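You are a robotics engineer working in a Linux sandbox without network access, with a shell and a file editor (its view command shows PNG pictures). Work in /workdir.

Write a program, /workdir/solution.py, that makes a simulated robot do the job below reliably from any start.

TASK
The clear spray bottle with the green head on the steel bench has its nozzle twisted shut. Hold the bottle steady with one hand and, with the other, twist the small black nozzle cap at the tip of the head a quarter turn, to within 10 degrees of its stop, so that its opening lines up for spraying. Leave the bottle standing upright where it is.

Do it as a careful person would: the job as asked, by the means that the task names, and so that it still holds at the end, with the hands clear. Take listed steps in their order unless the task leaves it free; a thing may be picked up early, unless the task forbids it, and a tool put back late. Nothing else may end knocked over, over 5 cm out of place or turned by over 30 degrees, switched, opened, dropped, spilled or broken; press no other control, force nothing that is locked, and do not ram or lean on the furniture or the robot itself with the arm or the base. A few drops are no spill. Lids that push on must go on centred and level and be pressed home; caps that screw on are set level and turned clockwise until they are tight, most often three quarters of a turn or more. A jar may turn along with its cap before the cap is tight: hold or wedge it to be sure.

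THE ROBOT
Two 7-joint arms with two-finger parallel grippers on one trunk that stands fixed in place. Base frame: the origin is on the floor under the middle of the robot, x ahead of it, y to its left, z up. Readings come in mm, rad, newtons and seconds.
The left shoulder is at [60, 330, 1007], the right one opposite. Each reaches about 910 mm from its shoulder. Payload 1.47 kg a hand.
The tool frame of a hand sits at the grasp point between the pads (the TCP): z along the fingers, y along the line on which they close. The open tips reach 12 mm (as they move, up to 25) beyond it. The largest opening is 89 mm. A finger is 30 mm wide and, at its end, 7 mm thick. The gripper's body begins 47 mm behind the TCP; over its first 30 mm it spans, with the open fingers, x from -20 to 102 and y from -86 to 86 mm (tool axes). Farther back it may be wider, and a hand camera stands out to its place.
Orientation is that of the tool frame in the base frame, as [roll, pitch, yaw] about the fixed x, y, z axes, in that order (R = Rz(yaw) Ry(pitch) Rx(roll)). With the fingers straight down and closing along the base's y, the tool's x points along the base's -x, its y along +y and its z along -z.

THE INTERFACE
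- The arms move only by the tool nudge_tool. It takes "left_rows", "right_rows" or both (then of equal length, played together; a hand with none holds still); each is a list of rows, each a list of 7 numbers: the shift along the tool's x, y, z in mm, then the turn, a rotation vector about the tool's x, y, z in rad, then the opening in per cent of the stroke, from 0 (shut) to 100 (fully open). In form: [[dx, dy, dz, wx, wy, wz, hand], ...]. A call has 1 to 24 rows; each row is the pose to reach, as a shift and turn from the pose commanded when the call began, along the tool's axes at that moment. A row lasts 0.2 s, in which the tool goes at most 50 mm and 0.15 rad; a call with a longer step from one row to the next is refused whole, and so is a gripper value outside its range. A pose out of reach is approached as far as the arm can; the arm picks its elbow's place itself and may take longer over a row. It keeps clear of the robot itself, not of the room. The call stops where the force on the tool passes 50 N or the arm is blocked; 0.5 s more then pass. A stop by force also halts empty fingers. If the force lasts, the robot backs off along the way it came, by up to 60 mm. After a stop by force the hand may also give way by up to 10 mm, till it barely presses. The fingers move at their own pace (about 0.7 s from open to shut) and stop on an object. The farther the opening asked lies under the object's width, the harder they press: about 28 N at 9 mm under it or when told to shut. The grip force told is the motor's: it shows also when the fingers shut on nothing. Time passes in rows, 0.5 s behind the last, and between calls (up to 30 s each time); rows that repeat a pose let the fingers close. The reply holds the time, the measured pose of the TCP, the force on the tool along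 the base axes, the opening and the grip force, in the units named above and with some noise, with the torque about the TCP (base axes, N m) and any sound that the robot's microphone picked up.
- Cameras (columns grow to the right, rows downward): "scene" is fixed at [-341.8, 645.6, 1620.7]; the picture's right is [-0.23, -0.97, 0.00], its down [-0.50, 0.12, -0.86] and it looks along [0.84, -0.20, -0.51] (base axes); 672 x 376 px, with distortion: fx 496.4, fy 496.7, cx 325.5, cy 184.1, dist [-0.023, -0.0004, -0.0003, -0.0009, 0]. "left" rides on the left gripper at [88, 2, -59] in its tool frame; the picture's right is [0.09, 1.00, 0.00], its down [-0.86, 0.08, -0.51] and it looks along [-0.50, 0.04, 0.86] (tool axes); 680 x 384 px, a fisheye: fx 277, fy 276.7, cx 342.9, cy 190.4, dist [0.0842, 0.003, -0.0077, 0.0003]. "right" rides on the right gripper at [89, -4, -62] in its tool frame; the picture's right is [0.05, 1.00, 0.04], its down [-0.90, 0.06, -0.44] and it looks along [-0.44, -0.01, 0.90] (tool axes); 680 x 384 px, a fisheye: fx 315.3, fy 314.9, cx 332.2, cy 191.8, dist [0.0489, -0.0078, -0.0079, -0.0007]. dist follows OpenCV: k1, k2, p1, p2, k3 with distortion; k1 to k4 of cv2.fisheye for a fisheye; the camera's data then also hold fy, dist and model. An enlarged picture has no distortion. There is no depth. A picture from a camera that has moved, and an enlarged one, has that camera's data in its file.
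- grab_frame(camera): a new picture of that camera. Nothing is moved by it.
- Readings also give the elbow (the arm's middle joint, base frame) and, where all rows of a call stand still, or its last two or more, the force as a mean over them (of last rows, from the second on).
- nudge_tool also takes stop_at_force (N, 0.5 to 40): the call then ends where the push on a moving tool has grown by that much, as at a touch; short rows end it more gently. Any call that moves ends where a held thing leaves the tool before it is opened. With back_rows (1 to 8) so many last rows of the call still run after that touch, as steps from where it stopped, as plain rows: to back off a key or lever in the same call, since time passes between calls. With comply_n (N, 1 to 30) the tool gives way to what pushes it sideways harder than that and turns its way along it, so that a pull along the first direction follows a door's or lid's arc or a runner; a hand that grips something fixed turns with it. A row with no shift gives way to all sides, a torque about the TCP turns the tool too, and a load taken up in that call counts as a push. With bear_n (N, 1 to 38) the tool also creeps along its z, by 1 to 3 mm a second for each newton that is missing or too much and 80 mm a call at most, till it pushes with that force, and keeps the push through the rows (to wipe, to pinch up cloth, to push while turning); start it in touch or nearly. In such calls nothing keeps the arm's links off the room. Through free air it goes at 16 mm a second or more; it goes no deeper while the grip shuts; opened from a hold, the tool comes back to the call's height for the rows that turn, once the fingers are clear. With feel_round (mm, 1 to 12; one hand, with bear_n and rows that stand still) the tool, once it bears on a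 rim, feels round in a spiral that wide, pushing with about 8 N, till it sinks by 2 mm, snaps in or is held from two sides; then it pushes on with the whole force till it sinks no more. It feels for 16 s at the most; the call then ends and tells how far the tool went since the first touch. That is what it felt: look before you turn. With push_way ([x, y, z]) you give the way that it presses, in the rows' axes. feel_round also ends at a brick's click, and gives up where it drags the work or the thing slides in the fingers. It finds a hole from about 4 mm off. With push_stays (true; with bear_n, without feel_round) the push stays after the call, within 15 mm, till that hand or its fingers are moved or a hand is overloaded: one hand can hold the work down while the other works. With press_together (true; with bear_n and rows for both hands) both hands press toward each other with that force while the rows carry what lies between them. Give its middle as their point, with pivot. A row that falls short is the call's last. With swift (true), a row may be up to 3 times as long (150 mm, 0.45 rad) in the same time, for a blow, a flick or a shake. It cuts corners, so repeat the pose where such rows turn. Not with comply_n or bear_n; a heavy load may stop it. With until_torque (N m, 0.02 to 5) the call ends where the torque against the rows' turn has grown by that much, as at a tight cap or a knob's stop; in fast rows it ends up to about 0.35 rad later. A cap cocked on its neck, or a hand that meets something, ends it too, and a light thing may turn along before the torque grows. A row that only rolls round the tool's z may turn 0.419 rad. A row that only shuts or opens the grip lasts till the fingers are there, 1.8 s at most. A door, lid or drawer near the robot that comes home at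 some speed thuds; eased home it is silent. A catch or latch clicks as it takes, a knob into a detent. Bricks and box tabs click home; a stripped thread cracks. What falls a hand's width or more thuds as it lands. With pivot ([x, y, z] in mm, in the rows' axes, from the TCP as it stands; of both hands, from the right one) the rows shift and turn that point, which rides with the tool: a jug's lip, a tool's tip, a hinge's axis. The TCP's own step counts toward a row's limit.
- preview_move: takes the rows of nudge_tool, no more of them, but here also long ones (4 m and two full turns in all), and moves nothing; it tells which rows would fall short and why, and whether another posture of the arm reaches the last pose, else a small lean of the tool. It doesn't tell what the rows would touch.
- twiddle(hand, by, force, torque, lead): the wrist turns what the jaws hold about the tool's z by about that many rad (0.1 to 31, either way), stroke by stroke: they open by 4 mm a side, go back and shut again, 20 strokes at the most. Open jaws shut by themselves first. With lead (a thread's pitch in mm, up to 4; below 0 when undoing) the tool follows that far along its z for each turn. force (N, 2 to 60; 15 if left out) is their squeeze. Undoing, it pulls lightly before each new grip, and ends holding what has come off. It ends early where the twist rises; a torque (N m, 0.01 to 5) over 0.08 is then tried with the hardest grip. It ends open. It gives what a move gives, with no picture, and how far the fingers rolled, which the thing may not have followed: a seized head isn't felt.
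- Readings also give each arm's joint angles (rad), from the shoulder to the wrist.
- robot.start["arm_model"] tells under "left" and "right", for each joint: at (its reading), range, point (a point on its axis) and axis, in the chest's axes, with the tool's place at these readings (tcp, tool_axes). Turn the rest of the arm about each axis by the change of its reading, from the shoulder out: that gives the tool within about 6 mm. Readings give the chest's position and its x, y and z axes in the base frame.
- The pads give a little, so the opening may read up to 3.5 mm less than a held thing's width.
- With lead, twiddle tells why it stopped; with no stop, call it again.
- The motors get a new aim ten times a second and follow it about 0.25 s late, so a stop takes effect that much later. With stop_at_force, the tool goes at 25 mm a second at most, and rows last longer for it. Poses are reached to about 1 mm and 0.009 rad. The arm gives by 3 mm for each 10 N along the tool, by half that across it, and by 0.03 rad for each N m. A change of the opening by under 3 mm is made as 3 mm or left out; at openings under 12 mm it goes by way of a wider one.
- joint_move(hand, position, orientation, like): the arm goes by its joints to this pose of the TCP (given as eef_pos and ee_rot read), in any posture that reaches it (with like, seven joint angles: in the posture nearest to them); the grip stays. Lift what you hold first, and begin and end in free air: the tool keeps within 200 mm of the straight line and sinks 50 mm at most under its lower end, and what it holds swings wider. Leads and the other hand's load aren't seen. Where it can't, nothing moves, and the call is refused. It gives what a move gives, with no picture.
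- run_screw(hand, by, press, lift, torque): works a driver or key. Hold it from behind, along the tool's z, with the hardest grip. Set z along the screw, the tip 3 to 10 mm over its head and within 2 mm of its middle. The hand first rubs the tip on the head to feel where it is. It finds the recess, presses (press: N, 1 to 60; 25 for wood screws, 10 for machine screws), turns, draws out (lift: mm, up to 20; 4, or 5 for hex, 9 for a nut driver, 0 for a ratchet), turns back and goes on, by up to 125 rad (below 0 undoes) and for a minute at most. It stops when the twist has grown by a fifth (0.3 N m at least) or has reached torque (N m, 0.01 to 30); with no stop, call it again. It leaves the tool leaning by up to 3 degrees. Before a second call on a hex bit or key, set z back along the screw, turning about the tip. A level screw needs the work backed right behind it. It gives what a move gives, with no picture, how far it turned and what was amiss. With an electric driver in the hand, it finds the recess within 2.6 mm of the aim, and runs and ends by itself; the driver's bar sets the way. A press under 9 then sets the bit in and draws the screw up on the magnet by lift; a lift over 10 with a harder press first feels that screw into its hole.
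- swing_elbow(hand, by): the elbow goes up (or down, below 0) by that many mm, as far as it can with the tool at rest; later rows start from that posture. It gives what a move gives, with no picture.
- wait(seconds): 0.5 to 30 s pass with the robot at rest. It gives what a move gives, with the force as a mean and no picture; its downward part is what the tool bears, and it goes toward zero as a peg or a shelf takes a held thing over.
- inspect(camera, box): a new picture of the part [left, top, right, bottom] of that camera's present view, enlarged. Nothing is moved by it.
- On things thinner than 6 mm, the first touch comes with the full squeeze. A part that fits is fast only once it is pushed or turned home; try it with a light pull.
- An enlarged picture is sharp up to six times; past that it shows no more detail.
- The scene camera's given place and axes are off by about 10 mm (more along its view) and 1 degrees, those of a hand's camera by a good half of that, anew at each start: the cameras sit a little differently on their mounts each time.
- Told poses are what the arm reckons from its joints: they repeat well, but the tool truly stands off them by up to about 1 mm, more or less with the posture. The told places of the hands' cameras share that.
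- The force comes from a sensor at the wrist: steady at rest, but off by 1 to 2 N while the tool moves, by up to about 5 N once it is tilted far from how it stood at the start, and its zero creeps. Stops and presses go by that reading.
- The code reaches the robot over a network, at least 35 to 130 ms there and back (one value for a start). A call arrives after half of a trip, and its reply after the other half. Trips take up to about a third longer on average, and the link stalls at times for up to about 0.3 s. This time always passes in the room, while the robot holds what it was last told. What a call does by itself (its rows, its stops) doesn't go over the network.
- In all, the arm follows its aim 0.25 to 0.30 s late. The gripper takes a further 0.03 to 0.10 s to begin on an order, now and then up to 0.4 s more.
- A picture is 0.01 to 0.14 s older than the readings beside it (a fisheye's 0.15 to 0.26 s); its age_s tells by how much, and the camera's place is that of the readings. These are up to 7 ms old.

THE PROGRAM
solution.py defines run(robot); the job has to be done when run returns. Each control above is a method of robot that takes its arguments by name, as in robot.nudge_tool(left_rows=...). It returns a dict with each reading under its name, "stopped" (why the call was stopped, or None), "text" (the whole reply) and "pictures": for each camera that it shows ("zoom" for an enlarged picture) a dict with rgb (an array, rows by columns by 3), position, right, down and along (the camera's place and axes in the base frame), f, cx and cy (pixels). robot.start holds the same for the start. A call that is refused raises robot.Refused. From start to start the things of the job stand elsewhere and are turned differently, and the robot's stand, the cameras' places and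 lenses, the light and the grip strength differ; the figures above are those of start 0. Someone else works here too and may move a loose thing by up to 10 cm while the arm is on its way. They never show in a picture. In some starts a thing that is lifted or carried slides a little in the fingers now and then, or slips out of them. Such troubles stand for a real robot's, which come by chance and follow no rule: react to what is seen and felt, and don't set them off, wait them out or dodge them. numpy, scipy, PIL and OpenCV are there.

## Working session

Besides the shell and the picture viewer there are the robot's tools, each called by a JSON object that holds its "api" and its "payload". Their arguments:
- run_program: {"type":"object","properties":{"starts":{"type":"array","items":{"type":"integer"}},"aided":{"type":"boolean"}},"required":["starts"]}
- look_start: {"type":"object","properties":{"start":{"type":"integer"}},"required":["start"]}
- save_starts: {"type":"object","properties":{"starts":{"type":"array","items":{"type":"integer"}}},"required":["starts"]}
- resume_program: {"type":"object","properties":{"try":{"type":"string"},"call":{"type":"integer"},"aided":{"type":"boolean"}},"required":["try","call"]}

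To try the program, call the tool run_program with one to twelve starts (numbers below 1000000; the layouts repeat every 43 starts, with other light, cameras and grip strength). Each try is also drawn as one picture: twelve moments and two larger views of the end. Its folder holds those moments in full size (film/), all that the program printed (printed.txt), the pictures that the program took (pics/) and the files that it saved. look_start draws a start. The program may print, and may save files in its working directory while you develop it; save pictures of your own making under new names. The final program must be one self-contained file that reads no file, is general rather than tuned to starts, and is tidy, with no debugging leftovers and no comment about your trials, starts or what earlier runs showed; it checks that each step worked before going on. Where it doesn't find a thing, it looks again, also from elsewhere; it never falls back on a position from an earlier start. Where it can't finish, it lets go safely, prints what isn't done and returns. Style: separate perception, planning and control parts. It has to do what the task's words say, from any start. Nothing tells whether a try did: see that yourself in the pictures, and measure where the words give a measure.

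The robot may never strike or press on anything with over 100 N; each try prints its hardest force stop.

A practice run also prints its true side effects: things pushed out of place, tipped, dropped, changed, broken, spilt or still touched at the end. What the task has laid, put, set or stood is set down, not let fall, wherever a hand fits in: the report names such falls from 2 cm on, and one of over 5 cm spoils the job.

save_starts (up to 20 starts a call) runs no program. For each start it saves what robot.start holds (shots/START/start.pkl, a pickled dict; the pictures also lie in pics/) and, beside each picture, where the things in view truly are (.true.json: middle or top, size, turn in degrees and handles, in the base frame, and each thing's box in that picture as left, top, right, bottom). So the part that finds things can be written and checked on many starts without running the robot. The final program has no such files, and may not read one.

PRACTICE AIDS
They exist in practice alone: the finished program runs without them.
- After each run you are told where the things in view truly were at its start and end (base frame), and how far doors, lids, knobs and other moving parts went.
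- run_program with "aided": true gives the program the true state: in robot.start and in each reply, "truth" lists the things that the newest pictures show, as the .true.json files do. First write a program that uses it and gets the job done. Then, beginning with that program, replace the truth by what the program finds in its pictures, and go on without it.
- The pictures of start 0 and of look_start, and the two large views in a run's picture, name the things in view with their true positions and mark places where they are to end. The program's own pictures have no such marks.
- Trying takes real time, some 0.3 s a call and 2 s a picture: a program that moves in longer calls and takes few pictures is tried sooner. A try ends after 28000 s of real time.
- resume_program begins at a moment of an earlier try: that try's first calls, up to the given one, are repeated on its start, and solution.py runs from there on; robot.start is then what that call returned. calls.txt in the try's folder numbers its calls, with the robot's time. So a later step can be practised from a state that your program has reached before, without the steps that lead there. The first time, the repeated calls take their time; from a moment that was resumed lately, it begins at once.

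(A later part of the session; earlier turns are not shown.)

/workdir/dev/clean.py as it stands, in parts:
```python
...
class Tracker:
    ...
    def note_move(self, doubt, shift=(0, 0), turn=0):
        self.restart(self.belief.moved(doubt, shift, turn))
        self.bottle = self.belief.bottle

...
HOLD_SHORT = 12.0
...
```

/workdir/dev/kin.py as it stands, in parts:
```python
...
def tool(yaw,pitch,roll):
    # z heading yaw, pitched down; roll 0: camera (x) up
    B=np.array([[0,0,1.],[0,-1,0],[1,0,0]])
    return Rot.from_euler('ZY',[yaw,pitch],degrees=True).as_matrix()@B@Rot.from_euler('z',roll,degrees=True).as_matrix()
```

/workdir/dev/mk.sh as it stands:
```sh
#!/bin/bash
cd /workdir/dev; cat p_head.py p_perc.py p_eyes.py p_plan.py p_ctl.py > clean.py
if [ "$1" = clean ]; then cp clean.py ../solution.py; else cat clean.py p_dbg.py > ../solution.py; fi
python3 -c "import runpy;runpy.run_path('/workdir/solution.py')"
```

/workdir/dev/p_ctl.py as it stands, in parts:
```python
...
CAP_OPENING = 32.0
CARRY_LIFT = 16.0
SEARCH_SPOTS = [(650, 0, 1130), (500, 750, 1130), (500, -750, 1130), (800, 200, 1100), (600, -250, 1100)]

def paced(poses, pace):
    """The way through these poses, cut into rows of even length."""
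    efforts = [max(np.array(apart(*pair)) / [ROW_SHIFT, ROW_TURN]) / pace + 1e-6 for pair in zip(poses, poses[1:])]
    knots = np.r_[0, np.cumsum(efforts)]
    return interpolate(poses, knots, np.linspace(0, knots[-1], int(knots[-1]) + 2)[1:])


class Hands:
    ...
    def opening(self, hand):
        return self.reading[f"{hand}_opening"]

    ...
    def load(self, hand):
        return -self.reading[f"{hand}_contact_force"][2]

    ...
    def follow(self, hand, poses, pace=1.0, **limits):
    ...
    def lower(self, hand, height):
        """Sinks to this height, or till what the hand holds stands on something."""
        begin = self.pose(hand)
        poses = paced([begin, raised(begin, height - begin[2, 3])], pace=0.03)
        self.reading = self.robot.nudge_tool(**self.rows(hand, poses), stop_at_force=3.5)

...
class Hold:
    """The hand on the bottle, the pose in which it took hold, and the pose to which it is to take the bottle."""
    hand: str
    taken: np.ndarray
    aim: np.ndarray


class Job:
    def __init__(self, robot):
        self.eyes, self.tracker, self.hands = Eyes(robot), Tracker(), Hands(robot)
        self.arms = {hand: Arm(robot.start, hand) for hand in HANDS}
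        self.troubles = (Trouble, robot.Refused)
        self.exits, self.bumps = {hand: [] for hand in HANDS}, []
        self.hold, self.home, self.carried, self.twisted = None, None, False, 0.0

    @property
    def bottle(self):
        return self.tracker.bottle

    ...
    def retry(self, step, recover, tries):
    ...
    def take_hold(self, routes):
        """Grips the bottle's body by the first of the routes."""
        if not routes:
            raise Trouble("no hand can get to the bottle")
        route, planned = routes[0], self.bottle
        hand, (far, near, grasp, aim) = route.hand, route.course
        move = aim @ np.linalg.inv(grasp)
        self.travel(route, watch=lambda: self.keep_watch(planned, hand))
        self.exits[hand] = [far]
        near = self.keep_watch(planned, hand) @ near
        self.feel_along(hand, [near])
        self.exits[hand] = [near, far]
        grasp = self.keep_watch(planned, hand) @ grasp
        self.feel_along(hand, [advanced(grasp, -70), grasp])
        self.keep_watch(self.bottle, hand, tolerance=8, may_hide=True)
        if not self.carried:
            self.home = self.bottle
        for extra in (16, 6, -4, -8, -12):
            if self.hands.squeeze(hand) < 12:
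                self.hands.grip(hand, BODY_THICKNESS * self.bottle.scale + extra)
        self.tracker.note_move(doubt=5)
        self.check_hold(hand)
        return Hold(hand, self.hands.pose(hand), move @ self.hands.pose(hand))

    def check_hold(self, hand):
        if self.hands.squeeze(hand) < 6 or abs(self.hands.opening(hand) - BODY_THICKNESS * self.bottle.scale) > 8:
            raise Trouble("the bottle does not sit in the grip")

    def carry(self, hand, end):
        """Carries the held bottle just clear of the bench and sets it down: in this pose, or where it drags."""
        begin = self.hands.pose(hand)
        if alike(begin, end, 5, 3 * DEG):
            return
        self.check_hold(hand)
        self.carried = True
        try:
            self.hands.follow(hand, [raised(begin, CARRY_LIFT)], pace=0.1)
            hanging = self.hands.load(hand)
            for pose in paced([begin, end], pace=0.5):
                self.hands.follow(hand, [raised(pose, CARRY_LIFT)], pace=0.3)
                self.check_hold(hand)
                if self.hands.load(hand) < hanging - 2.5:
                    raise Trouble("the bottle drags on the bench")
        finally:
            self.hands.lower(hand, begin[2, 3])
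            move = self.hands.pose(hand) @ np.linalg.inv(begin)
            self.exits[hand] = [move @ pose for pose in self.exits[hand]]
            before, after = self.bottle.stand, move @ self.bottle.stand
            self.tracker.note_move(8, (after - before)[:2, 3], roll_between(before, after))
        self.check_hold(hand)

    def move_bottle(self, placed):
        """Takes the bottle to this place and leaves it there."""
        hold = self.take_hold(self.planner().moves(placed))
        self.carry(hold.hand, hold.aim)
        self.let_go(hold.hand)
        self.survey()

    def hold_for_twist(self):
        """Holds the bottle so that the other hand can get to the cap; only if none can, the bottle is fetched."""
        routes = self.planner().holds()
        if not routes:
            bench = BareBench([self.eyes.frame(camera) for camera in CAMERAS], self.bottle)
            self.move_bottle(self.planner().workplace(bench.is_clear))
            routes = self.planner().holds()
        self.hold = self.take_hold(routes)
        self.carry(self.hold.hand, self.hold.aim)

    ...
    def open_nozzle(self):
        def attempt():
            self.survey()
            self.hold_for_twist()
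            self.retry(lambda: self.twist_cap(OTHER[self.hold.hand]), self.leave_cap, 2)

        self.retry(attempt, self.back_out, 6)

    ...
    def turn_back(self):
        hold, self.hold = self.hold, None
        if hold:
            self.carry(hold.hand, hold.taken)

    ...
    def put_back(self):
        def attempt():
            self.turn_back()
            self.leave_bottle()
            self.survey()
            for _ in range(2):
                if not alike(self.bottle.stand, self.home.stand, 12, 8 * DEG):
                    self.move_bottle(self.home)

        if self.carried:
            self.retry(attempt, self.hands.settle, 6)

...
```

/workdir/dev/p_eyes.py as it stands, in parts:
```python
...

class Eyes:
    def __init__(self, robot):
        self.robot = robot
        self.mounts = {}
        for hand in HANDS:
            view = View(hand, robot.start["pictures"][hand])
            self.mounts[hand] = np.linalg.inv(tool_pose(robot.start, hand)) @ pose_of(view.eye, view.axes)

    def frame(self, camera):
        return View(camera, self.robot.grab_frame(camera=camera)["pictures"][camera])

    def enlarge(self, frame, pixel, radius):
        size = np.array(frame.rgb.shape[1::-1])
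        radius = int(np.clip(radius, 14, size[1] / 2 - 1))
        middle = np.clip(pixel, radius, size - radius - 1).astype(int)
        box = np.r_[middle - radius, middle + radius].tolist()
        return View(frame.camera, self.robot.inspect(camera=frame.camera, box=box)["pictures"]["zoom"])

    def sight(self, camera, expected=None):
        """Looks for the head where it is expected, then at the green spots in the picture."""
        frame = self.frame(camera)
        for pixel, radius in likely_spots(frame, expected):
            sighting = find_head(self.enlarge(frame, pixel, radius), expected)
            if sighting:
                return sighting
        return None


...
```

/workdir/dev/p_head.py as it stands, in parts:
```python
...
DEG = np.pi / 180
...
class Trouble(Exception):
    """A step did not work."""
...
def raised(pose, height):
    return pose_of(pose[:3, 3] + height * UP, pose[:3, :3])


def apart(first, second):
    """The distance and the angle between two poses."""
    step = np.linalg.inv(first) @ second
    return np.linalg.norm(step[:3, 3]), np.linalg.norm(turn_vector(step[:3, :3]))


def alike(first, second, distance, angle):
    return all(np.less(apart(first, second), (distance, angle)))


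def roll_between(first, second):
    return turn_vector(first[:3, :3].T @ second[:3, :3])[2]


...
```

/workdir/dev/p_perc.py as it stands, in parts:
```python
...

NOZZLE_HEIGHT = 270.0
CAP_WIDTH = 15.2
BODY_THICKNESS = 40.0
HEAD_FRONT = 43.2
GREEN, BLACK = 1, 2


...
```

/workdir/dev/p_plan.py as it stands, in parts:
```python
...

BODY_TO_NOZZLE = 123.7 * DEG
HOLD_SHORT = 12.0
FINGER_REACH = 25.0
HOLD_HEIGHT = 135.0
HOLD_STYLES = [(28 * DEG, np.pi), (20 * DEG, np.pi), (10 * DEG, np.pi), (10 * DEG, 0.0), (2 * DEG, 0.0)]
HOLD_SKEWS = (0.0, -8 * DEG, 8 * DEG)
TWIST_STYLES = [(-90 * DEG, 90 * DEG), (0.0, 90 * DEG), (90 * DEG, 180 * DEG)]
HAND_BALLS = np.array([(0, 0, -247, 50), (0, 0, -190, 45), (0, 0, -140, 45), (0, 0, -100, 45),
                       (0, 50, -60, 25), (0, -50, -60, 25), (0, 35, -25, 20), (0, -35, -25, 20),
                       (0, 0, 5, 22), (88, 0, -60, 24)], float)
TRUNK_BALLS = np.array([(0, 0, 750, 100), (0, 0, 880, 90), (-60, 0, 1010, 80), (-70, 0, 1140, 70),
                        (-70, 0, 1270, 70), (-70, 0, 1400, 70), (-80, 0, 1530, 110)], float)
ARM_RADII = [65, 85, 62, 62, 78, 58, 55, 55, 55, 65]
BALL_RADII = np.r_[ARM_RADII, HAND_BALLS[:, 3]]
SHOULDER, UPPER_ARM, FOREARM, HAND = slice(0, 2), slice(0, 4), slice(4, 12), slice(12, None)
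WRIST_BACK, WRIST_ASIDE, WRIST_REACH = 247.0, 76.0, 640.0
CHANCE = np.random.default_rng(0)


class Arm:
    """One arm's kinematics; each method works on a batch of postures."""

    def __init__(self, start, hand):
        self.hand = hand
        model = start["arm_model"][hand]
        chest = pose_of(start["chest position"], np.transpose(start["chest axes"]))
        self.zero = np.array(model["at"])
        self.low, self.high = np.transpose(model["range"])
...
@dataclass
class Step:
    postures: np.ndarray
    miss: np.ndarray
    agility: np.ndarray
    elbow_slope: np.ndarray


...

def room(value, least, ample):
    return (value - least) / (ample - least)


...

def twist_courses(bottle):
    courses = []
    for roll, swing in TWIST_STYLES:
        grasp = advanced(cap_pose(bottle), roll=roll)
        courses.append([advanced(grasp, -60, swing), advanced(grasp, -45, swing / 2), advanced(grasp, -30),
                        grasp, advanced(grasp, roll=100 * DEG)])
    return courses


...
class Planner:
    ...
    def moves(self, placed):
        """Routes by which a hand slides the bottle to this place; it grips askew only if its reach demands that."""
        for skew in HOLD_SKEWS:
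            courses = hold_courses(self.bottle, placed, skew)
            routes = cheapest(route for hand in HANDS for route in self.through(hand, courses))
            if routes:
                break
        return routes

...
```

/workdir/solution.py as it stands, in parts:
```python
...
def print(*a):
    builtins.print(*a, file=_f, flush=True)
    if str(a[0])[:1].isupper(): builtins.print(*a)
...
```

```bash
cd /workdir/dev; python3 - <<'E'
s=open('p_ctl.py').read()
s=s.replace('''CARRY_LIFT = 16.0
''','''TURN_LIFT, CARRY_LIFT = 3.0, 16.0
''')
s=s.replace('''    """The hand on the bottle, the pose in which it took hold, and the pose to which it is to take the bottle."""
    hand: str
''','''    """The hand on the bottle: the load it read while empty, where it took hold, where it is to take the bottle."""
    hand: str
    empty_load: float
''')
s=s.replace('''            self.home = self.bottle
        for extra in''','''            self.home = self.bottle
        empty_load = self.hands.load(hand)
        for extra in''')
s=s.replace("return Hold(hand, self.hands.pose(hand),","return Hold(hand, empty_load, self.hands.pose(hand),")
old=s[s.index('    def carry(self'):s.index('    def move_bottle')]
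new='''    def lift_over(self, hold, end):
        """Takes the bottle clear of the bench in short steps, till it is over its aim or slips in the fingers."""
        begin, width = self.hands.pose(hold.hand), self.hands.opening(hold.hand)
        for pose in (begin, *paced([begin, end], pace=0.5)):
            self.hands.follow(hold.hand, [raised(pose, CARRY_LIFT)], pace=0.2)
            if self.hands.load(hold.hand) < hold.empty_load + 1 or self.hands.opening(hold.hand) < width - 2:
                raise Trouble("the bottle slipped in the fingers")

    def carry(self, hold, end):
        """Takes the hand with the bottle to this pose; the bottle is set down even if it does not get there."""
        hand, begin = hold.hand, self.hands.pose(hold.hand)
        if alike(begin, end, 5, 3 * DEG):
            return
        self.check_hold(hand)
        self.carried = True
        try:
            if apart(begin, end)[0] > 2 * HOLD_SHORT:
                self.lift_over(hold, end)
            else:
                self.hands.follow(hand, [raised(begin, TURN_LIFT)], pace=0.03)
                self.hands.follow(hand, [raised(end, TURN_LIFT)], pace=0.3)
        finally:
            self.hands.lower(hand, begin[2, 3])
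            move = self.hands.pose(hand) @ np.linalg.inv(begin)
            self.exits[hand] = [move @ pose for pose in self.exits[hand]]
            before, after = self.bottle.stand, move @ self.bottle.stand
            self.tracker.note_move(8, (after - before)[:2, 3], roll_between(before, after))
        self.check_hold(hand)

'''
s=s.replace(old,new)
s=s.replace("self.carry(hold.hand, hold.aim)","self.carry(hold, hold.aim)").replace("self.carry(self.hold.hand, self.hold.aim)","self.carry(self.hold, self.hold.aim)").replace("self.carry(hold.hand, hold.taken)","self.carry(hold, hold.taken)")
s=s.replace("self.retry(attempt, self.back_out, 6)","self.retry(attempt, self.back_out, 10)").replace("self.retry(attempt, self.hands.settle, 6)","self.retry(attempt, self.hands.settle, 10)")
open('p_ctl.py','w').write(s)
E
./mk.sh; grep -n "carry" p_ctl.py
```

```text
261:    def carry(self, hold, end):
285:        self.carry(hold, hold.aim)
297:        self.carry(self.hold, self.hold.aim)
372:            self.carry(hold, hold.taken)
```

{"api": "run_program", "payload": {"starts": [129,172,387,430,473,516,179,222,238,232,237,242], "aided": true}}

```text
start 129: the program ran to its end; ended at 372 s after 441 calls; force stops 0; side effects: none; picture: runs/027_start129/film.png
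truly, at the start (base frame, mm): spray bottle middle [525.0, 857.0, 939.0], turned 106.0 degrees; spray nozzle middle [493.0, 819.0, 1089.0], turned to 0.0 degrees (shut 0.0, open 90.0)
truly, at the end (base frame, mm): spray bottle middle [524.0, 857.0, 939.0], turned 106.0 degrees; spray nozzle middle [493.0, 819.0, 1089.0], turned to 90.0 degrees (shut 0.0, open 90.0)
truly, parts that move: spray nozzle turns from 0 (shut) to 90 (open) degrees: 0 at the start, 0 to 90 on the way, 90 at the end; spray trigger turns from 0 (shut) to 20 (open) degrees: -0 at the start, -0 to -0 on the way, -0 at the end; pump bottle of dish soap pump slides from 0 (shut) to 13 (open) mm: -0 at the start, -0 to -0 on the way, -0 at the end; steel bench drawer slides from 0 (shut) to 585 (open) mm: 0 at the start, 0 to 0 on the way, 0 at the end
Trying again: the bottle slipped in the fingers.
TWISTED 90.0 True

start 172: the program ran to its end; ended at 434 s after 494 calls; force stops 0; side effects: none; picture: runs/027_start172/film.png
truly, at the start (base frame, mm): spray bottle middle [525.0, 857.0, 939.0], turned 106.0 degrees; spray nozzle middle [493.0, 819.0, 1089.0], turned to 0.0 degrees (shut 0.0, open 90.0)
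truly, at the end (base frame, mm): spray bottle middle [524.0, 858.0, 939.0], turned 106.0 degrees; spray nozzle middle [492.0, 820.0, 1089.0], turned to 90.0 degrees (shut 0.0, open 90.0)
truly, parts that move: spray nozzle turns from 0 (shut) to 90 (open) degrees: 0 at the start, 0 to 90 on the way, 90 at the end; spray trigger turns from 0 (shut) to 20 (open) degrees: -0 at the start, -0 to -0 on the way, -0 at the end; steel bench drawer slides from 0 (shut) to 585 (open) mm: 0 at the start, 0 to 0 on the way, 0 at the end; pump bottle of dish soap pump slides from 0 (shut) to 13 (open) mm: -0 at the start, -0 to -0 on the way, -0 at the end
TWISTED 90.2 True
Trying again: the bottle slipped in the fingers.

start 387: the program ran to its end; ended at 496 s after 585 calls; force stops 0; side effects: none; picture: runs/027_start387/film.png
truly, at the start (base frame, mm): spray bottle middle [525.0, 857.0, 939.0], turned 106.0 degrees; spray nozzle middle [493.0, 819.0, 1089.0], turned to 0.0 degrees (shut 0.0, open 90.0)
truly, at the end (base frame, mm): spray bottle middle [524.0, 855.0, 939.0], turned 106.0 degrees; spray nozzle middle [492.0, 817.0, 1089.0], turned to 89.9 degrees (shut 0.0, open 90.0)
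truly, parts that move: spray nozzle turns from 0 (shut) to 90 (open) degrees: 0 at the start, 0 to 89.9 on the way, 89.9 at the end; spray trigger turns from 0 (shut) to 20 (open) degrees: -0 at the start, -0 to -0 on the way, -0 at the end; pump bottle of dish soap pump slides from 0 (shut) to 13 (open) mm: -0 at the start, -0 to -0 on the way, -0 at the end; steel bench drawer slides from 0 (shut) to 585 (open) mm: 0 at the start, 0 to 0 on the way, 0 at the end
Trying again: the bottle slipped in the fingers.
Trying again: the bottle slipped in the fingers.
TWISTED 90.5 True

start 430: the program ran to its end; ended at 369 s after 450 calls; force stops 0; side effects: none; picture: runs/027_start430/film.png
truly, at the start (base frame, mm): spray bottle middle [525.0, 857.0, 939.0], turned 106.0 degrees; spray nozzle middle [493.0, 819.0, 1089.0], turned to 0.0 degrees (shut 0.0, open 90.0)
truly, at the end (base frame, mm): spray bottle middle [525.0, 862.0, 939.0], turned 106.0 degrees; spray nozzle middle [493.0, 824.0, 1089.0], turned to 90.0 degrees (shut 0.0, open 90.0)
truly, parts that move: spray nozzle turns from 0 (shut) to 90 (open) degrees: 0 at the start, 0 to 90 on the way, 90 at the end; spray trigger turns from 0 (shut) to 20 (open) degrees: -0 at the start, -0 to -0 on the way, -0 at the end; pump bottle of dish soap pump slides from 0 (shut) to 13 (open) mm: -0 at the start, -0 to -0 on the way, -0 at the end; steel bench drawer slides from 0 (shut) to 585 (open) mm: 0 at the start, 0 to 0 on the way, 0 at the end
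TWISTED 90.7 True

start 473: the program ran to its end; ended at 376 s after 454 calls; force stops 0; side effects: none; picture: runs/027_start473/film.png
truly, at the start (base frame, mm): spray bottle middle [524.0, 858.0, 939.0], turned 106.0 degrees; spray nozzle middle [492.0, 820.0, 1089.0], turned to 0.0 degrees (shut 0.0, open 90.0)
truly, at the end (base frame, mm): spray bottle middle [523.0, 858.0, 939.0], turned 106.0 degrees; spray nozzle middle [491.0, 820.0, 1089.0], turned to 90.0 degrees (shut 0.0, open 90.0)
truly, parts that move: spray nozzle turns from 0 (shut) to 90 (open) degrees: 0 at the start, 0 to 90 on the way, 90 at the end; spray trigger turns from 0 (shut) to 20 (open) degrees: -0 at the start, -0 to -0 on the way, -0 at the end; pump bottle of dish soap pump slides from 0 (shut) to 13 (open) mm: -0 at the start, -0 to -0 on the way, -0 at the end; steel bench drawer slides from 0 (shut) to 585 (open) mm: 0 at the start, 0 to 0 on the way, 0 at the end
TWISTED 90.1 True

start 516: the program ran to its end; ended at 461 s after 495 calls; force stops 0; side effects: none; picture: runs/027_start516/film.png
truly, at the start (base frame, mm): spray bottle middle [525.0, 857.0, 939.0], turned 106.0 degrees; spray nozzle middle [493.0, 819.0, 1089.0], turned to 0.0 degrees (shut 0.0, open 90.0)
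truly, at the end (base frame, mm): spray bottle middle [525.0, 858.0, 939.0], turned 106.0 degrees; spray nozzle middle [493.0, 820.0, 1089.0], turned to 90.0 degrees (shut 0.0, open 90.0)
truly, parts that move: spray nozzle turns from 0 (shut) to 90 (open) degrees: 0 at the start, 0 to 90 on the way, 90 at the end; spray trigger turns from 0 (shut) to 20 (open) degrees: -0 at the start, -0 to -0 on the way, -0 at the end; pump bottle of dish soap pump slides from 0 (shut) to 13 (open) mm: -0 at the start, -0 to -0 on the way, -0 at the end; steel bench drawer slides from 0 (shut) to 585 (open) mm: 0 at the start, 0 to 0 on the way, 0 at the end
Trying again: the bottle slipped in the fingers.
TWISTED 90.5 True

start 179: the program ran to its end; ended at 284 s after 298 calls; force stops 0; side effects: none; picture: runs/027_start179/film.png
truly, at the start (base frame, mm): spray bottle middle [781.0, 124.0, 917.0], turned -43.0 degrees; spray nozzle middle [789.0, 172.0, 1064.0], turned to 0.0 degrees (shut 0.0, open 90.0)
truly, at the end (base frame, mm): spray bottle middle [782.0, 126.0, 917.0], turned -44.0 degrees; spray nozzle middle [790.0, 173.0, 1064.0], turned to 90.0 degrees (shut 0.0, open 90.0)
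truly, parts that move: spray nozzle turns from 0 (shut) to 90 (open) degrees: 0 at the start, 0 to 90 on the way, 90 at the end; spray trigger turns from 0 (shut) to 20 (open) degrees: -0 at the start, -0 to -0 on the way, -0 at the end; steel bench drawer slides from 0 (shut) to 569 (open) mm: 0 at the start, 0 to 0 on the way, 0 at the end; dryer start button slides from 0 (shut) to 4 (open) mm: -0 at the start, -0 to -0 on the way, -0 at the end
TWISTED 90.7 True

start 222: the program ran to its end; ended at 317 s after 324 calls; force stops 0; side effects: none; picture: runs/027_start222/film.png
truly, at the start (base frame, mm): spray bottle middle [781.0, 124.0, 917.0], turned -43.0 degrees; spray nozzle middle [789.0, 172.0, 1064.0], turned to 0.0 degrees (shut 0.0, open 90.0)
truly, at the end (base frame, mm): spray bottle middle [783.0, 124.0, 917.0], turned -44.0 degrees; spray nozzle middle [791.0, 171.0, 1064.0], turned to 89.8 degrees (shut 0.0, open 90.0); dryer start button middle [635.0, -687.0, 1121.0], slid to -0.0 (shut 0.0, open 4.0)
truly, parts that move: spray nozzle turns from 0 (shut) to 90 (open) degrees: 0 at the start, 0 to 89.8 on the way, 89.8 at the end; dryer start button slides from 0 (shut) to 4 (open) mm: -0 at the start, -0 to -0 on the way, -0 at the end; spray trigger turns from 0 (shut) to 20 (open) degrees: -0 at the start, -0 to -0 on the way, -0 at the end; steel bench drawer slides from 0 (shut) to 569 (open) mm: 0 at the start, 0 to 0 on the way, 0 at the end
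TWISTED 90.2 True

start 238: the program ran to its end; ended at 315 s after 335 calls; force stops 0; side effects: none; picture: runs/027_start238/film.png
truly, at the start (base frame, mm): spray bottle middle [769.0, 75.0, 948.0], turned -60.0 degrees; spray nozzle middle [791.0, 120.0, 1099.0], turned to 0.0 degrees (shut 0.0, open 90.0)
truly, at the end (base frame, mm): spray bottle middle [767.0, 76.0, 948.0], turned -60.0 degrees; spray nozzle middle [790.0, 120.0, 1099.0], turned to 90.0 degrees (shut 0.0, open 90.0)
truly, parts that move: spray nozzle turns from 0 (shut) to 90 (open) degrees: 0 at the start, 0 to 90 on the way, 90 at the end; spray trigger turns from 0 (shut) to 20 (open) degrees: -0 at the start, -0 to -0 on the way, -0 at the end; dryer start button slides from 0 (shut) to 4 (open) mm: -0 at the start, -0 to -0 on the way, -0 at the end; steel bench drawer slides from 0 (shut) to 588 (open) mm: 0 at the start, 0 to 0 on the way, 0 at the end
TWISTED 91.0 True

start 232: the program ran to its end; ended at 162 s after 166 calls; force stops 0; side effects: none; picture: runs/027_start232/film.png
truly, at the start (base frame, mm): spray bottle middle [388.0, -176.0, 1013.0], turned 10.0 degrees; spray nozzle middle [351.0, -138.0, 1176.0], turned to 0.0 degrees (shut 0.0, open 90.0); spray head middle [385.0, -172.0, 1154.0], turned 10.0 degrees; spray trigger middle [364.0, -151.0, 1146.0], turned to -0.0 degrees (shut 0.0, open 20.0)
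truly, at the end (base frame, mm): spray bottle middle [389.0, -175.0, 1013.0], turned 10.0 degrees; spray nozzle middle [352.0, -136.0, 1176.0], turned to 89.9 degrees (shut 0.0, open 90.0); spray head middle [385.0, -171.0, 1154.0], turned 10.0 degrees; spray trigger middle [364.0, -149.0, 1146.0], turned to -0.0 degrees (shut 0.0, open 20.0)
truly, parts that move: spray nozzle turns from 0 (shut) to 90 (open) degrees: 0 at the start, 0 to 89.9 on the way, 89.9 at the end; spray trigger turns from 0 (shut) to 20 (open) degrees: -0 at the start, -0 to -0 on the way, -0 at the end; dryer start button slides from 0 (shut) to 4 (open) mm: -0 at the start, -0 to -0 on the way, -0 at the end
TWISTED 91.2 True

start 237: the program ran to its end; ended at 129 s after 133 calls; force stops 0; side effects: none; picture: runs/027_start237/film.png
truly, at the start (base frame, mm): spray bottle middle [812.0, 40.0, 1005.0], turned 78.0 degrees; spray nozzle middle [763.0, 20.0, 1167.0], turned to 0.0 degrees (shut 0.0, open 90.0)
truly, at the end (base frame, mm): spray bottle middle [812.0, 40.0, 1005.0], turned 78.0 degrees; spray nozzle middle [763.0, 20.0, 1167.0], turned to 89.8 degrees (shut 0.0, open 90.0); spray trigger middle [780.0, 27.0, 1136.0], turned to -0.0 degrees (shut 0.0, open 20.0); spray head middle [807.0, 38.0, 1144.0], turned 78.0 degrees
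truly, parts that move: spray nozzle turns from 0 (shut) to 90 (open) degrees: 0 at the start, 0 to 89.8 on the way, 89.8 at the end; spray trigger turns from 0 (shut) to 20 (open) degrees: -0 at the start, -0 to -0 on the way, -0 at the end; steel bench drawer slides from 0 (shut) to 630 (open) mm: 0 at the start, 0 to 0 on the way, 0 at the end
TWISTED 90.4 True

start 242: the program ran to its end; ended at 152 s after 162 calls; force stops 0; side effects: none; picture: runs/027_start242/film.png
truly, at the start (base frame, mm): spray bottle middle [819.0, -35.0, 903.0], turned -36.0 degrees; spray nozzle middle [821.0, 13.0, 1046.0], turned to 0.0 degrees (shut 0.0, open 90.0)
truly, at the end (base frame, mm): spray bottle middle [819.0, -35.0, 903.0], turned -36.0 degrees; spray nozzle middle [821.0, 13.0, 1046.0], turned to 90.0 degrees (shut 0.0, open 90.0)
truly, parts that move: spray nozzle turns from 0 (shut) to 90 (open) degrees: 0 at the start, 0 to 90 on the way, 90 at the end; dryer start button slides from 0 (shut) to 4 (open) mm: -0 at the start, -0 to -0 on the way, -0 at the end; spray trigger turns from 0 (shut) to 20 (open) degrees: -0 at the start, -0 to -0 on the way, -0 at the end; steel bench drawer slides from 0 (shut) to 560 (open) mm: 0 at the start, 0 to 0 on the way, 0 at the end
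TWISTED 90.2 True
```

```bash
cd /workdir/runs; for s in 129 172 387 516; do echo == $s; grep -B6 "slipped" 027_start$s/dbg.txt | sed -e 's/ q \[.*\]//' -e 's/Fo \[[^]]*\]//' | cut -c1-140; done
```

```text
== 129
   follow left t 131.6 [460.4, 597.8, 977.6] F [0.2, -0.3, -2.2]  tw 0.00 op 41.6 13.1  err 0.4 0.010
   follow left t 133.3 [454.7, 578.7, 977.2] F [0.0, 0.1, -2.0]  tw 0.01 op 40.5 11.7  err 0.5 0.008
   follow left t 134.6 [450.1, 560.4, 977.7] F [0.2, -0.2, -2.0]  tw -0.01 op 40.5 11.3  err 0.6 0.002
   follow left t 135.8 [445.2, 540.4, 976.8] F [0.2, 0.2, -2.2]  tw -0.01 op 39.6 10.8  err 0.9 0.002
   lower left t 137.4 [445.6, 540.9, 974.3] F [0.3, -0.5, 0.2]  tw 0.01 op 39.6 10.3 stopped in row 5 (left hand): the force on the tool cha
   forget
Trying again: the bottle slipped in the fingers.
== 172
   grip left t 316.6 [427.5, 473.2, 959.7] F [-1.1, 0.1, 0.9]  tw 0.01 op 42.8 16.9  
   forget
> carry
   follow left t 318.4 [427.6, 473.7, 975.1] F [-0.9, 0.3, 0.7]  tw 0.02 op 40.4 12.1  err 0.8 0.008
   lower left t 320.1 [427.9, 473.6, 972.8] F [-0.8, 0.3, 0.7]  tw -0.01 op 40.4 12.5 stopped in row 5 (left hand): the force on the tool ch
   forget
Trying again: the bottle slipped in the fingers.
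== 387
   grip left t 89.4 [528.2, 846.3, 959.7] F [-0.1, -0.9, -0.1]  tw 0.01 op 42.5 24.1  
   forget
> carry
   follow left t 91.2 [529.1, 846.5, 974.9] F [0.5, -0.6, -0.2]  tw -0.06 op 39.8 11.3  err 1.2 0.002
   lower left t 92.6 [528.7, 846.7, 974.9] F [0.2, -0.2, 0.5]  tw -0.08 op 39.8 12.0 stopped in row 4 (left hand): the force on the tool cha
   forget
Trying again: the bottle slipped in the fingers.
--
   grip left t 160.8 [530.7, 848.6, 957.3] F [-0.1, -0.1, 0.0]  tw -0.00 op 42.9 24.3  
   forget
> carry
   follow left t 162.6 [530.8, 848.6, 972.3] F [0.2, -0.2, -0.1]  tw -0.00 op 40.6 14.3  err 1.0 0.002
   lower left t 164.3 [530.5, 849.1, 970.9] F [0.4, -0.4, 0.1]  tw -0.01 op 40.6 14.4 stopped in row 6 (left hand): the force on the tool ch
   forget
Trying again: the bottle slipped in the fingers.
== 516
   grip left t 96.9 [528.5, 848.0, 959.0] F [-0.1, -0.2, 0.5]  tw -0.05 op 42.5 20.5  
   forget
> carry
   follow left t 98.9 [527.9, 848.4, 976.1] F [-0.4, 0.4, 1.6]  tw -0.00 op 39.4 9.8  err 1.3 0.003
   lower left t 100.4 [527.7, 848.8, 975.8] F [0.1, 0.6, 2.0]  tw -0.06 op 39.4 9.1 stopped in row 4 (left hand): the force on the tool chan
   forget
Trying again: the bottle slipped in the fingers.
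```

```bash
cd /workdir/dev; sed -n 205,420p p_ctl.py; awk 'length>120{print FILENAME": "FNR}' clean.py; python3 -m pyflakes clean.py 2>&1 | head; wc clean.py
```

```text
            if self.hands.reading["stopped"]:
                self.bumps.append(self.hands.pose(hand))

    def let_go(self, hand, opening=STROKE):
        """Opens the hand and backs it out the way it came in."""
        if self.exits[hand]:
            self.hands.grip(hand, self.hands.opening(hand) + 12)
            self.hands.grip(hand, opening)
            self.tracker.note_move(doubt=5)
        while self.exits[hand]:
            self.hands.follow(hand, [self.exits[hand].pop(0)], pace=0.5)

    def back_out(self):
        self.leave_cap()
        self.turn_back()
        self.leave_bottle()

    # Holding the bottle

    def take_hold(self, routes):
        """Grips the bottle's body by the first of the routes."""
        if not routes:
            raise Trouble("no hand can get to the bottle")
        route, planned = routes[0], self.bottle
        hand, (far, near, grasp, aim) = route.hand, route.course
        move = aim @ np.linalg.inv(grasp)
        self.travel(route, watch=lambda: self.keep_watch(planned, hand))
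        self.exits[hand] = [far]
        near = self.keep_watch(planned, hand) @ near
        self.feel_along(hand, [near])
        self.exits[hand] = [near, far]
        grasp = self.keep_watch(planned, hand) @ grasp
        self.feel_along(hand, [advanced(grasp, -70), grasp])
        self.keep_watch(self.bottle, hand, tolerance=8, may_hide=True)
        if not self.carried:
            self.home = self.bottle
        empty_load = self.hands.load(hand)
        for extra in (16, 6, -4, -8, -12):
            if self.hands.squeeze(hand) < 12:
                self.hands.grip(hand, BODY_THICKNESS * self.bottle.scale + extra)
        self.tracker.note_move(doubt=5)
        self.check_hold(hand)
        return Hold(hand, empty_load, self.hands.pose(hand), move @ self.hands.pose(hand))

    def check_hold(self, hand):
        if self.hands.squeeze(hand) < 6 or abs(self.hands.opening(hand) - BODY_THICKNESS * self.bottle.scale) > 8:
            raise Trouble("the bottle does not sit in the grip")

    def lift_over(self, hold, end):
        """Takes the bottle clear of the bench in short steps, till it is over its aim or slips in the fingers."""
        begin, width = self.hands.pose(hold.hand), self.hands.opening(hold.hand)
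        for pose in (begin, *paced([begin, end], pace=0.5)):
            self.hands.follow(hold.hand, [raised(pose, CARRY_LIFT)], pace=0.2)
            if self.hands.load(hold.hand) < hold.empty_load + 1 or self.hands.opening(hold.hand) < width - 2:
                raise Trouble("the bottle slipped in the fingers")

    def carry(self, hold, end):
        """Takes the hand with the bottle to this pose; the bottle is set down even if it does not get there."""
        hand, begin = hold.hand, self.hands.pose(hold.hand)
        if alike(begin, end, 5, 3 * DEG):
            return
        self.check_hold(hand)
        self.carried = True
        try:
            if apart(begin, end)[0] > 2 * HOLD_SHORT:
                self.lift_over(hold, end)
            else:
                self.hands.follow(hand, [raised(begin, TURN_LIFT)], pace=0.03)
                self.hands.follow(hand, [raised(end, TURN_LIFT)], pace=0.3)
        finally:
            self.hands.lower(hand, begin[2, 3])
            move = self.hands.pose(hand) @ np.linalg.inv(begin)
            self.exits[hand] = [move @ pose for pose in self.exits[hand]]
            before, after = self.bottle.stand, move @ self.bottle.stand
            self.tracker.note_move(8, (after - before)[:2, 3], roll_between(before, after))
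        self.check_hold(hand)

    def move_bottle(self, placed):
        """Takes the bottle to this place and leaves it there."""
        hold = self.take_hold(self.planner().moves(placed))
        self.carry(hold, hold.aim)
        self.let_go(hold.hand)
        self.survey()

    def hold_for_twist(self):
        """Holds the bottle so that the other hand can get to the cap; only if none can, the bottle is fetched."""
        routes = self.planner().holds()
        if not routes:
            bench = BareBench([self.eyes.frame(camera) for camera in CAMERAS], self.bottle)
            self.move_bottle(self.planner().workplace(bench.is_clear))
            routes = self.planner().holds()
        self.hold = self.take_hold(routes)
        self.carry(self.hold, self.hold.aim)

    # Twisting the cap

    def face_cap(self, hand):
        """Brings the hand before the cap and measures the cap from there; gives the pose in which to grip it."""
        self.look_at_held(hand)
        routes = self.planner().through(hand, twist_courses(self.bottle))
        if not routes:
            raise Trouble(f"the {hand} hand cannot get to the cap")
        course, planned = routes[0].course, self.bottle
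        self.hands.grip(hand, CAP_OPENING)
        self.travel(routes[0])
        seen = 0
        for pose in course[:3]:
            self.hands.follow(hand, [pose])
            self.hands.settle()
            seen += self.look_at_held(hand)
        if seen < 2:
            raise Trouble("the cap is not seen clearly")
        grasp = cap_pose(self.bottle) @ np.linalg.inv(cap_pose(planned)) @ course[3]
        self.hands.follow(hand, [advanced(grasp, -20)], pace=0.4)
        return grasp

    def turn_to_stop(self, hand):
        """Turns the gripped cap till it resists for good; tells whether that is after a quarter turn."""
        for _ in range(5):
            begin = self.hands.pose(hand)
            try:
                resisted = (self.hands.roll(hand, 82 * DEG - self.twisted, step=0.04, torque=0.25)
                            or self.hands.roll(hand, 16 * DEG, step=0.012, torque=0.12))
            finally:
                gained = roll_between(begin, self.hands.pose(hand))
                self.twisted += gained
                self.exits[hand] = [advanced(self.hands.pose(hand), -40)]
            if not resisted:
                raise Trouble("the cap met no stop")
            if self.twisted > 88 * DEG or gained < 5 * DEG:
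                break
        return self.twisted > 82 * DEG

    def twist_cap(self, hand):
        """Grips the cap and twists it open. Fingers that miss it go deeper; those that catch the head, less deep."""
        grasp = self.face_cap(hand)
        for _ in range(4):
            self.check_hold(OTHER[hand])
            self.exits[hand] = [advanced(grasp, -40)]
            self.hands.follow(hand, [grasp], pace=0.1, stop_at_force=4)
            self.hands.grip(hand, 0)
            excess = self.hands.opening(hand) - CAP_WIDTH * self.bottle.scale
            if abs(excess) < 2 and self.turn_to_stop(hand):
                return
            self.hands.grip(hand, CAP_OPENING)
            grasp = advanced(self.hands.pose(hand), 4 if excess <= -2 else -3)
        raise Trouble("the fingers cannot turn the cap")

    # The steps of the job

    def open_nozzle(self):
        def attempt():
            self.survey()
            self.hold_for_twist()
            self.retry(lambda: self.twist_cap(OTHER[self.hold.hand]), self.leave_cap, 2)

        self.retry(attempt, self.back_out, 10)

    def leave_cap(self):
        if self.hold:
            self.let_go(OTHER[self.hold.hand], CAP_OPENING)
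            self.aim_camera(OTHER[self.hold.hand], self.bottle)
            self.hands.grip(OTHER[self.hold.hand], STROKE)

    def turn_back(self):
        hold, self.hold = self.hold, None
        if hold:
            self.carry(hold, hold.taken)

    def leave_bottle(self):
        for hand in HANDS:
            if self.exits[hand]:
                self.let_go(hand)
                self.aim_camera(hand, self.bottle)

    def put_back(self):
        def attempt():
            self.turn_back()
            self.leave_bottle()
            self.survey()
            for _ in range(2):
                if not alike(self.bottle.stand, self.home.stand, 12, 8 * DEG):
                    self.move_bottle(self.home)

        if self.carried:
            self.retry(attempt, self.hands.settle, 10)

    def check_bottle(self):
        if self.home:
            seen = [self.look(hand) for hand in HANDS]
            at_home = alike(self.bottle.stand, self.home.stand, 25, 15 * DEG)
            if not (any(seen) and at_home and self.bottle.lean < 5 * DEG):
                raise Trouble("the last pictures do not show it there")


def run(robot):
    job = Job(robot)
    steps = [(job.open_nozzle, "twisting the nozzle open"),
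             (job.leave_cap, "taking the hand off the cap"),
             (job.put_back, "putting the bottle back"),
             (job.leave_bottle, "taking the hand off the bottle"),
             (job.check_bottle, "leaving the bottle upright in its place")]
    for step, name in steps:
        try:
            step()
        except job.troubles as trouble:
            print(f"Not done: {name} ({trouble}).")
python3.13: No module named pyflakes
 1349  6759 61836 clean.py
```

```bash
cd /workdir/dev; python3 - <<'E'
s=open('p_perc.py').read()
s=s.replace('''NOZZLE_HEIGHT = 270.0
CAP_WIDTH = 15.2
BODY_THICKNESS = 40.0
HEAD_FRONT = 43.2
GREEN, BLACK = 1, 2
''','''# The bottle's model at relative size 1.
NOZZLE_HEIGHT = 270.0
CAP_WIDTH = 15.2
BODY_THICKNESS = 40.0
HEAD_FRONT = 43.2
BODY_TO_NOZZLE = 123.7 * DEG

GREEN, BLACK = 1, 2
''')
open('p_perc.py','w').write(s)
s=open('p_plan.py').read()
old=s[s.index('BODY_TO_NOZZLE = 123.7'):s.index('class Arm:')]
new='''HOLD_HEIGHT = 135.0
HOLD_SHORT = 12.0  # how far the TCP stays before the bottle's axis
HOLD_STYLES = np.array([(28, 180), (20, 180), (10, 180), (10, 0), (2, 0)]) * DEG  # dip, roll
HOLD_SKEWS = np.array([0, -8, 8]) * DEG
TWIST_STYLES = np.array([(-90, 90), (0, 90), (90, 180)]) * DEG  # roll to grip with, further roll to look with
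FINGER_REACH = 25.0
WRIST_BACK, WRIST_ASIDE, WRIST_REACH = 247.0, 76.0, 640.0

# The robot's bulk as balls (x, y, z, radius); those of the hand are in its tool frame.
HAND_BALLS = np.array([(0, 0, -247, 50), (0, 0, -190, 45), (0, 0, -140, 45), (0, 0, -100, 45),
                       (0, 50, -60, 25), (0, -50, -60, 25), (0, 35, -25, 20), (0, -35, -25, 20),
                       (0, 0, 5, 22), (88, 0, -60, 24)], float)
TRUNK_BALLS = np.array([(0, 0, 750, 100), (0, 0, 880, 90), (-60, 0, 1010, 80), (-70, 0, 1140, 70),
                        (-70, 0, 1270, 70), (-70, 0, 1400, 70), (-80, 0, 1530, 110)], float)
ARM_RADII = [65, 85, 62, 62, 78, 58, 55, 55, 55, 65]
BALL_RADII = np.r_[ARM_RADII, HAND_BALLS[:, 3]]
SHOULDER, UPPER_ARM, FOREARM, HAND = slice(0, 2), slice(0, 4), slice(4, 12), slice(12, None)

CHANCE = np.random.default_rng(0)


'''
s=s.replace(old,new)
s=s.replace("Routes by which a hand slides the bottle to this place","Routes by which a hand takes the bottle to this place")
s=s.replace('''def room(value, least, ample):
''','''def room(value, least, ample):
    """A margin on a scale where 0 is the least that will do and 1 is ample."""
''')
s=s.replace('''class Step:
''','''class Step:
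    """New postures; and of the old ones the miss, the distance from a singularity, and how freely the elbow rises."""
''')
s=s.replace('''def twist_courses(bottle):
''','''def twist_courses(bottle):
    """Ways to twist the cap: three poses to look from, the grip on it, and the grip just past its stop."""
''')
open('p_plan.py','w').write(s)
s=open('p_eyes.py').read()
s=s.replace('''class Eyes:
''','''class Eyes:
    """Takes the pictures, and knows where each hand's camera sits on its tool."""

''')
open('p_eyes.py','w').write(s)
s=open('p_ctl.py').read()
s=s.replace('''class Job:
''','''class Job:
    """The steps of the job. For a hand that is at the bottle, exits holds the poses by which it backs out."""

''')
s=s.replace("self.troubles = (Trouble, robot.Refused)","self.troubles = (Trouble, robot.Refused, np.linalg.LinAlgError)")
open('p_ctl.py','w').write(s)
E
./mk.sh clean; awk 'length>120{print FILENAME": "FNR}' ../solution.py; grep -n -i "truth\|debug\|open(\|pickle\|print" ../solution.py
python3 - <<'E'
import ast,re,collections
src=open('/workdir/solution.py').read(); t=ast.parse(src)
words=collections.Counter(re.findall(r'\w+',src))
for n in ast.walk(t):
    if isinstance(n,(ast.FunctionDef,ast.ClassDef)) and words[n.name]<2: print('unused',n.name)
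    if isinstance(n,ast.Name) and isinstance(n.ctx,ast.Store) and words[n.id]<2: print('unused',n.id)
    if isinstance(n,ast.alias) and words[n.asname or n.name]<2: print('unused',n.name)
E
```

```text
1073:                print(f"Trying again: {trouble}.")
1361:            print(f"Not done: {name} ({trouble}).")
```

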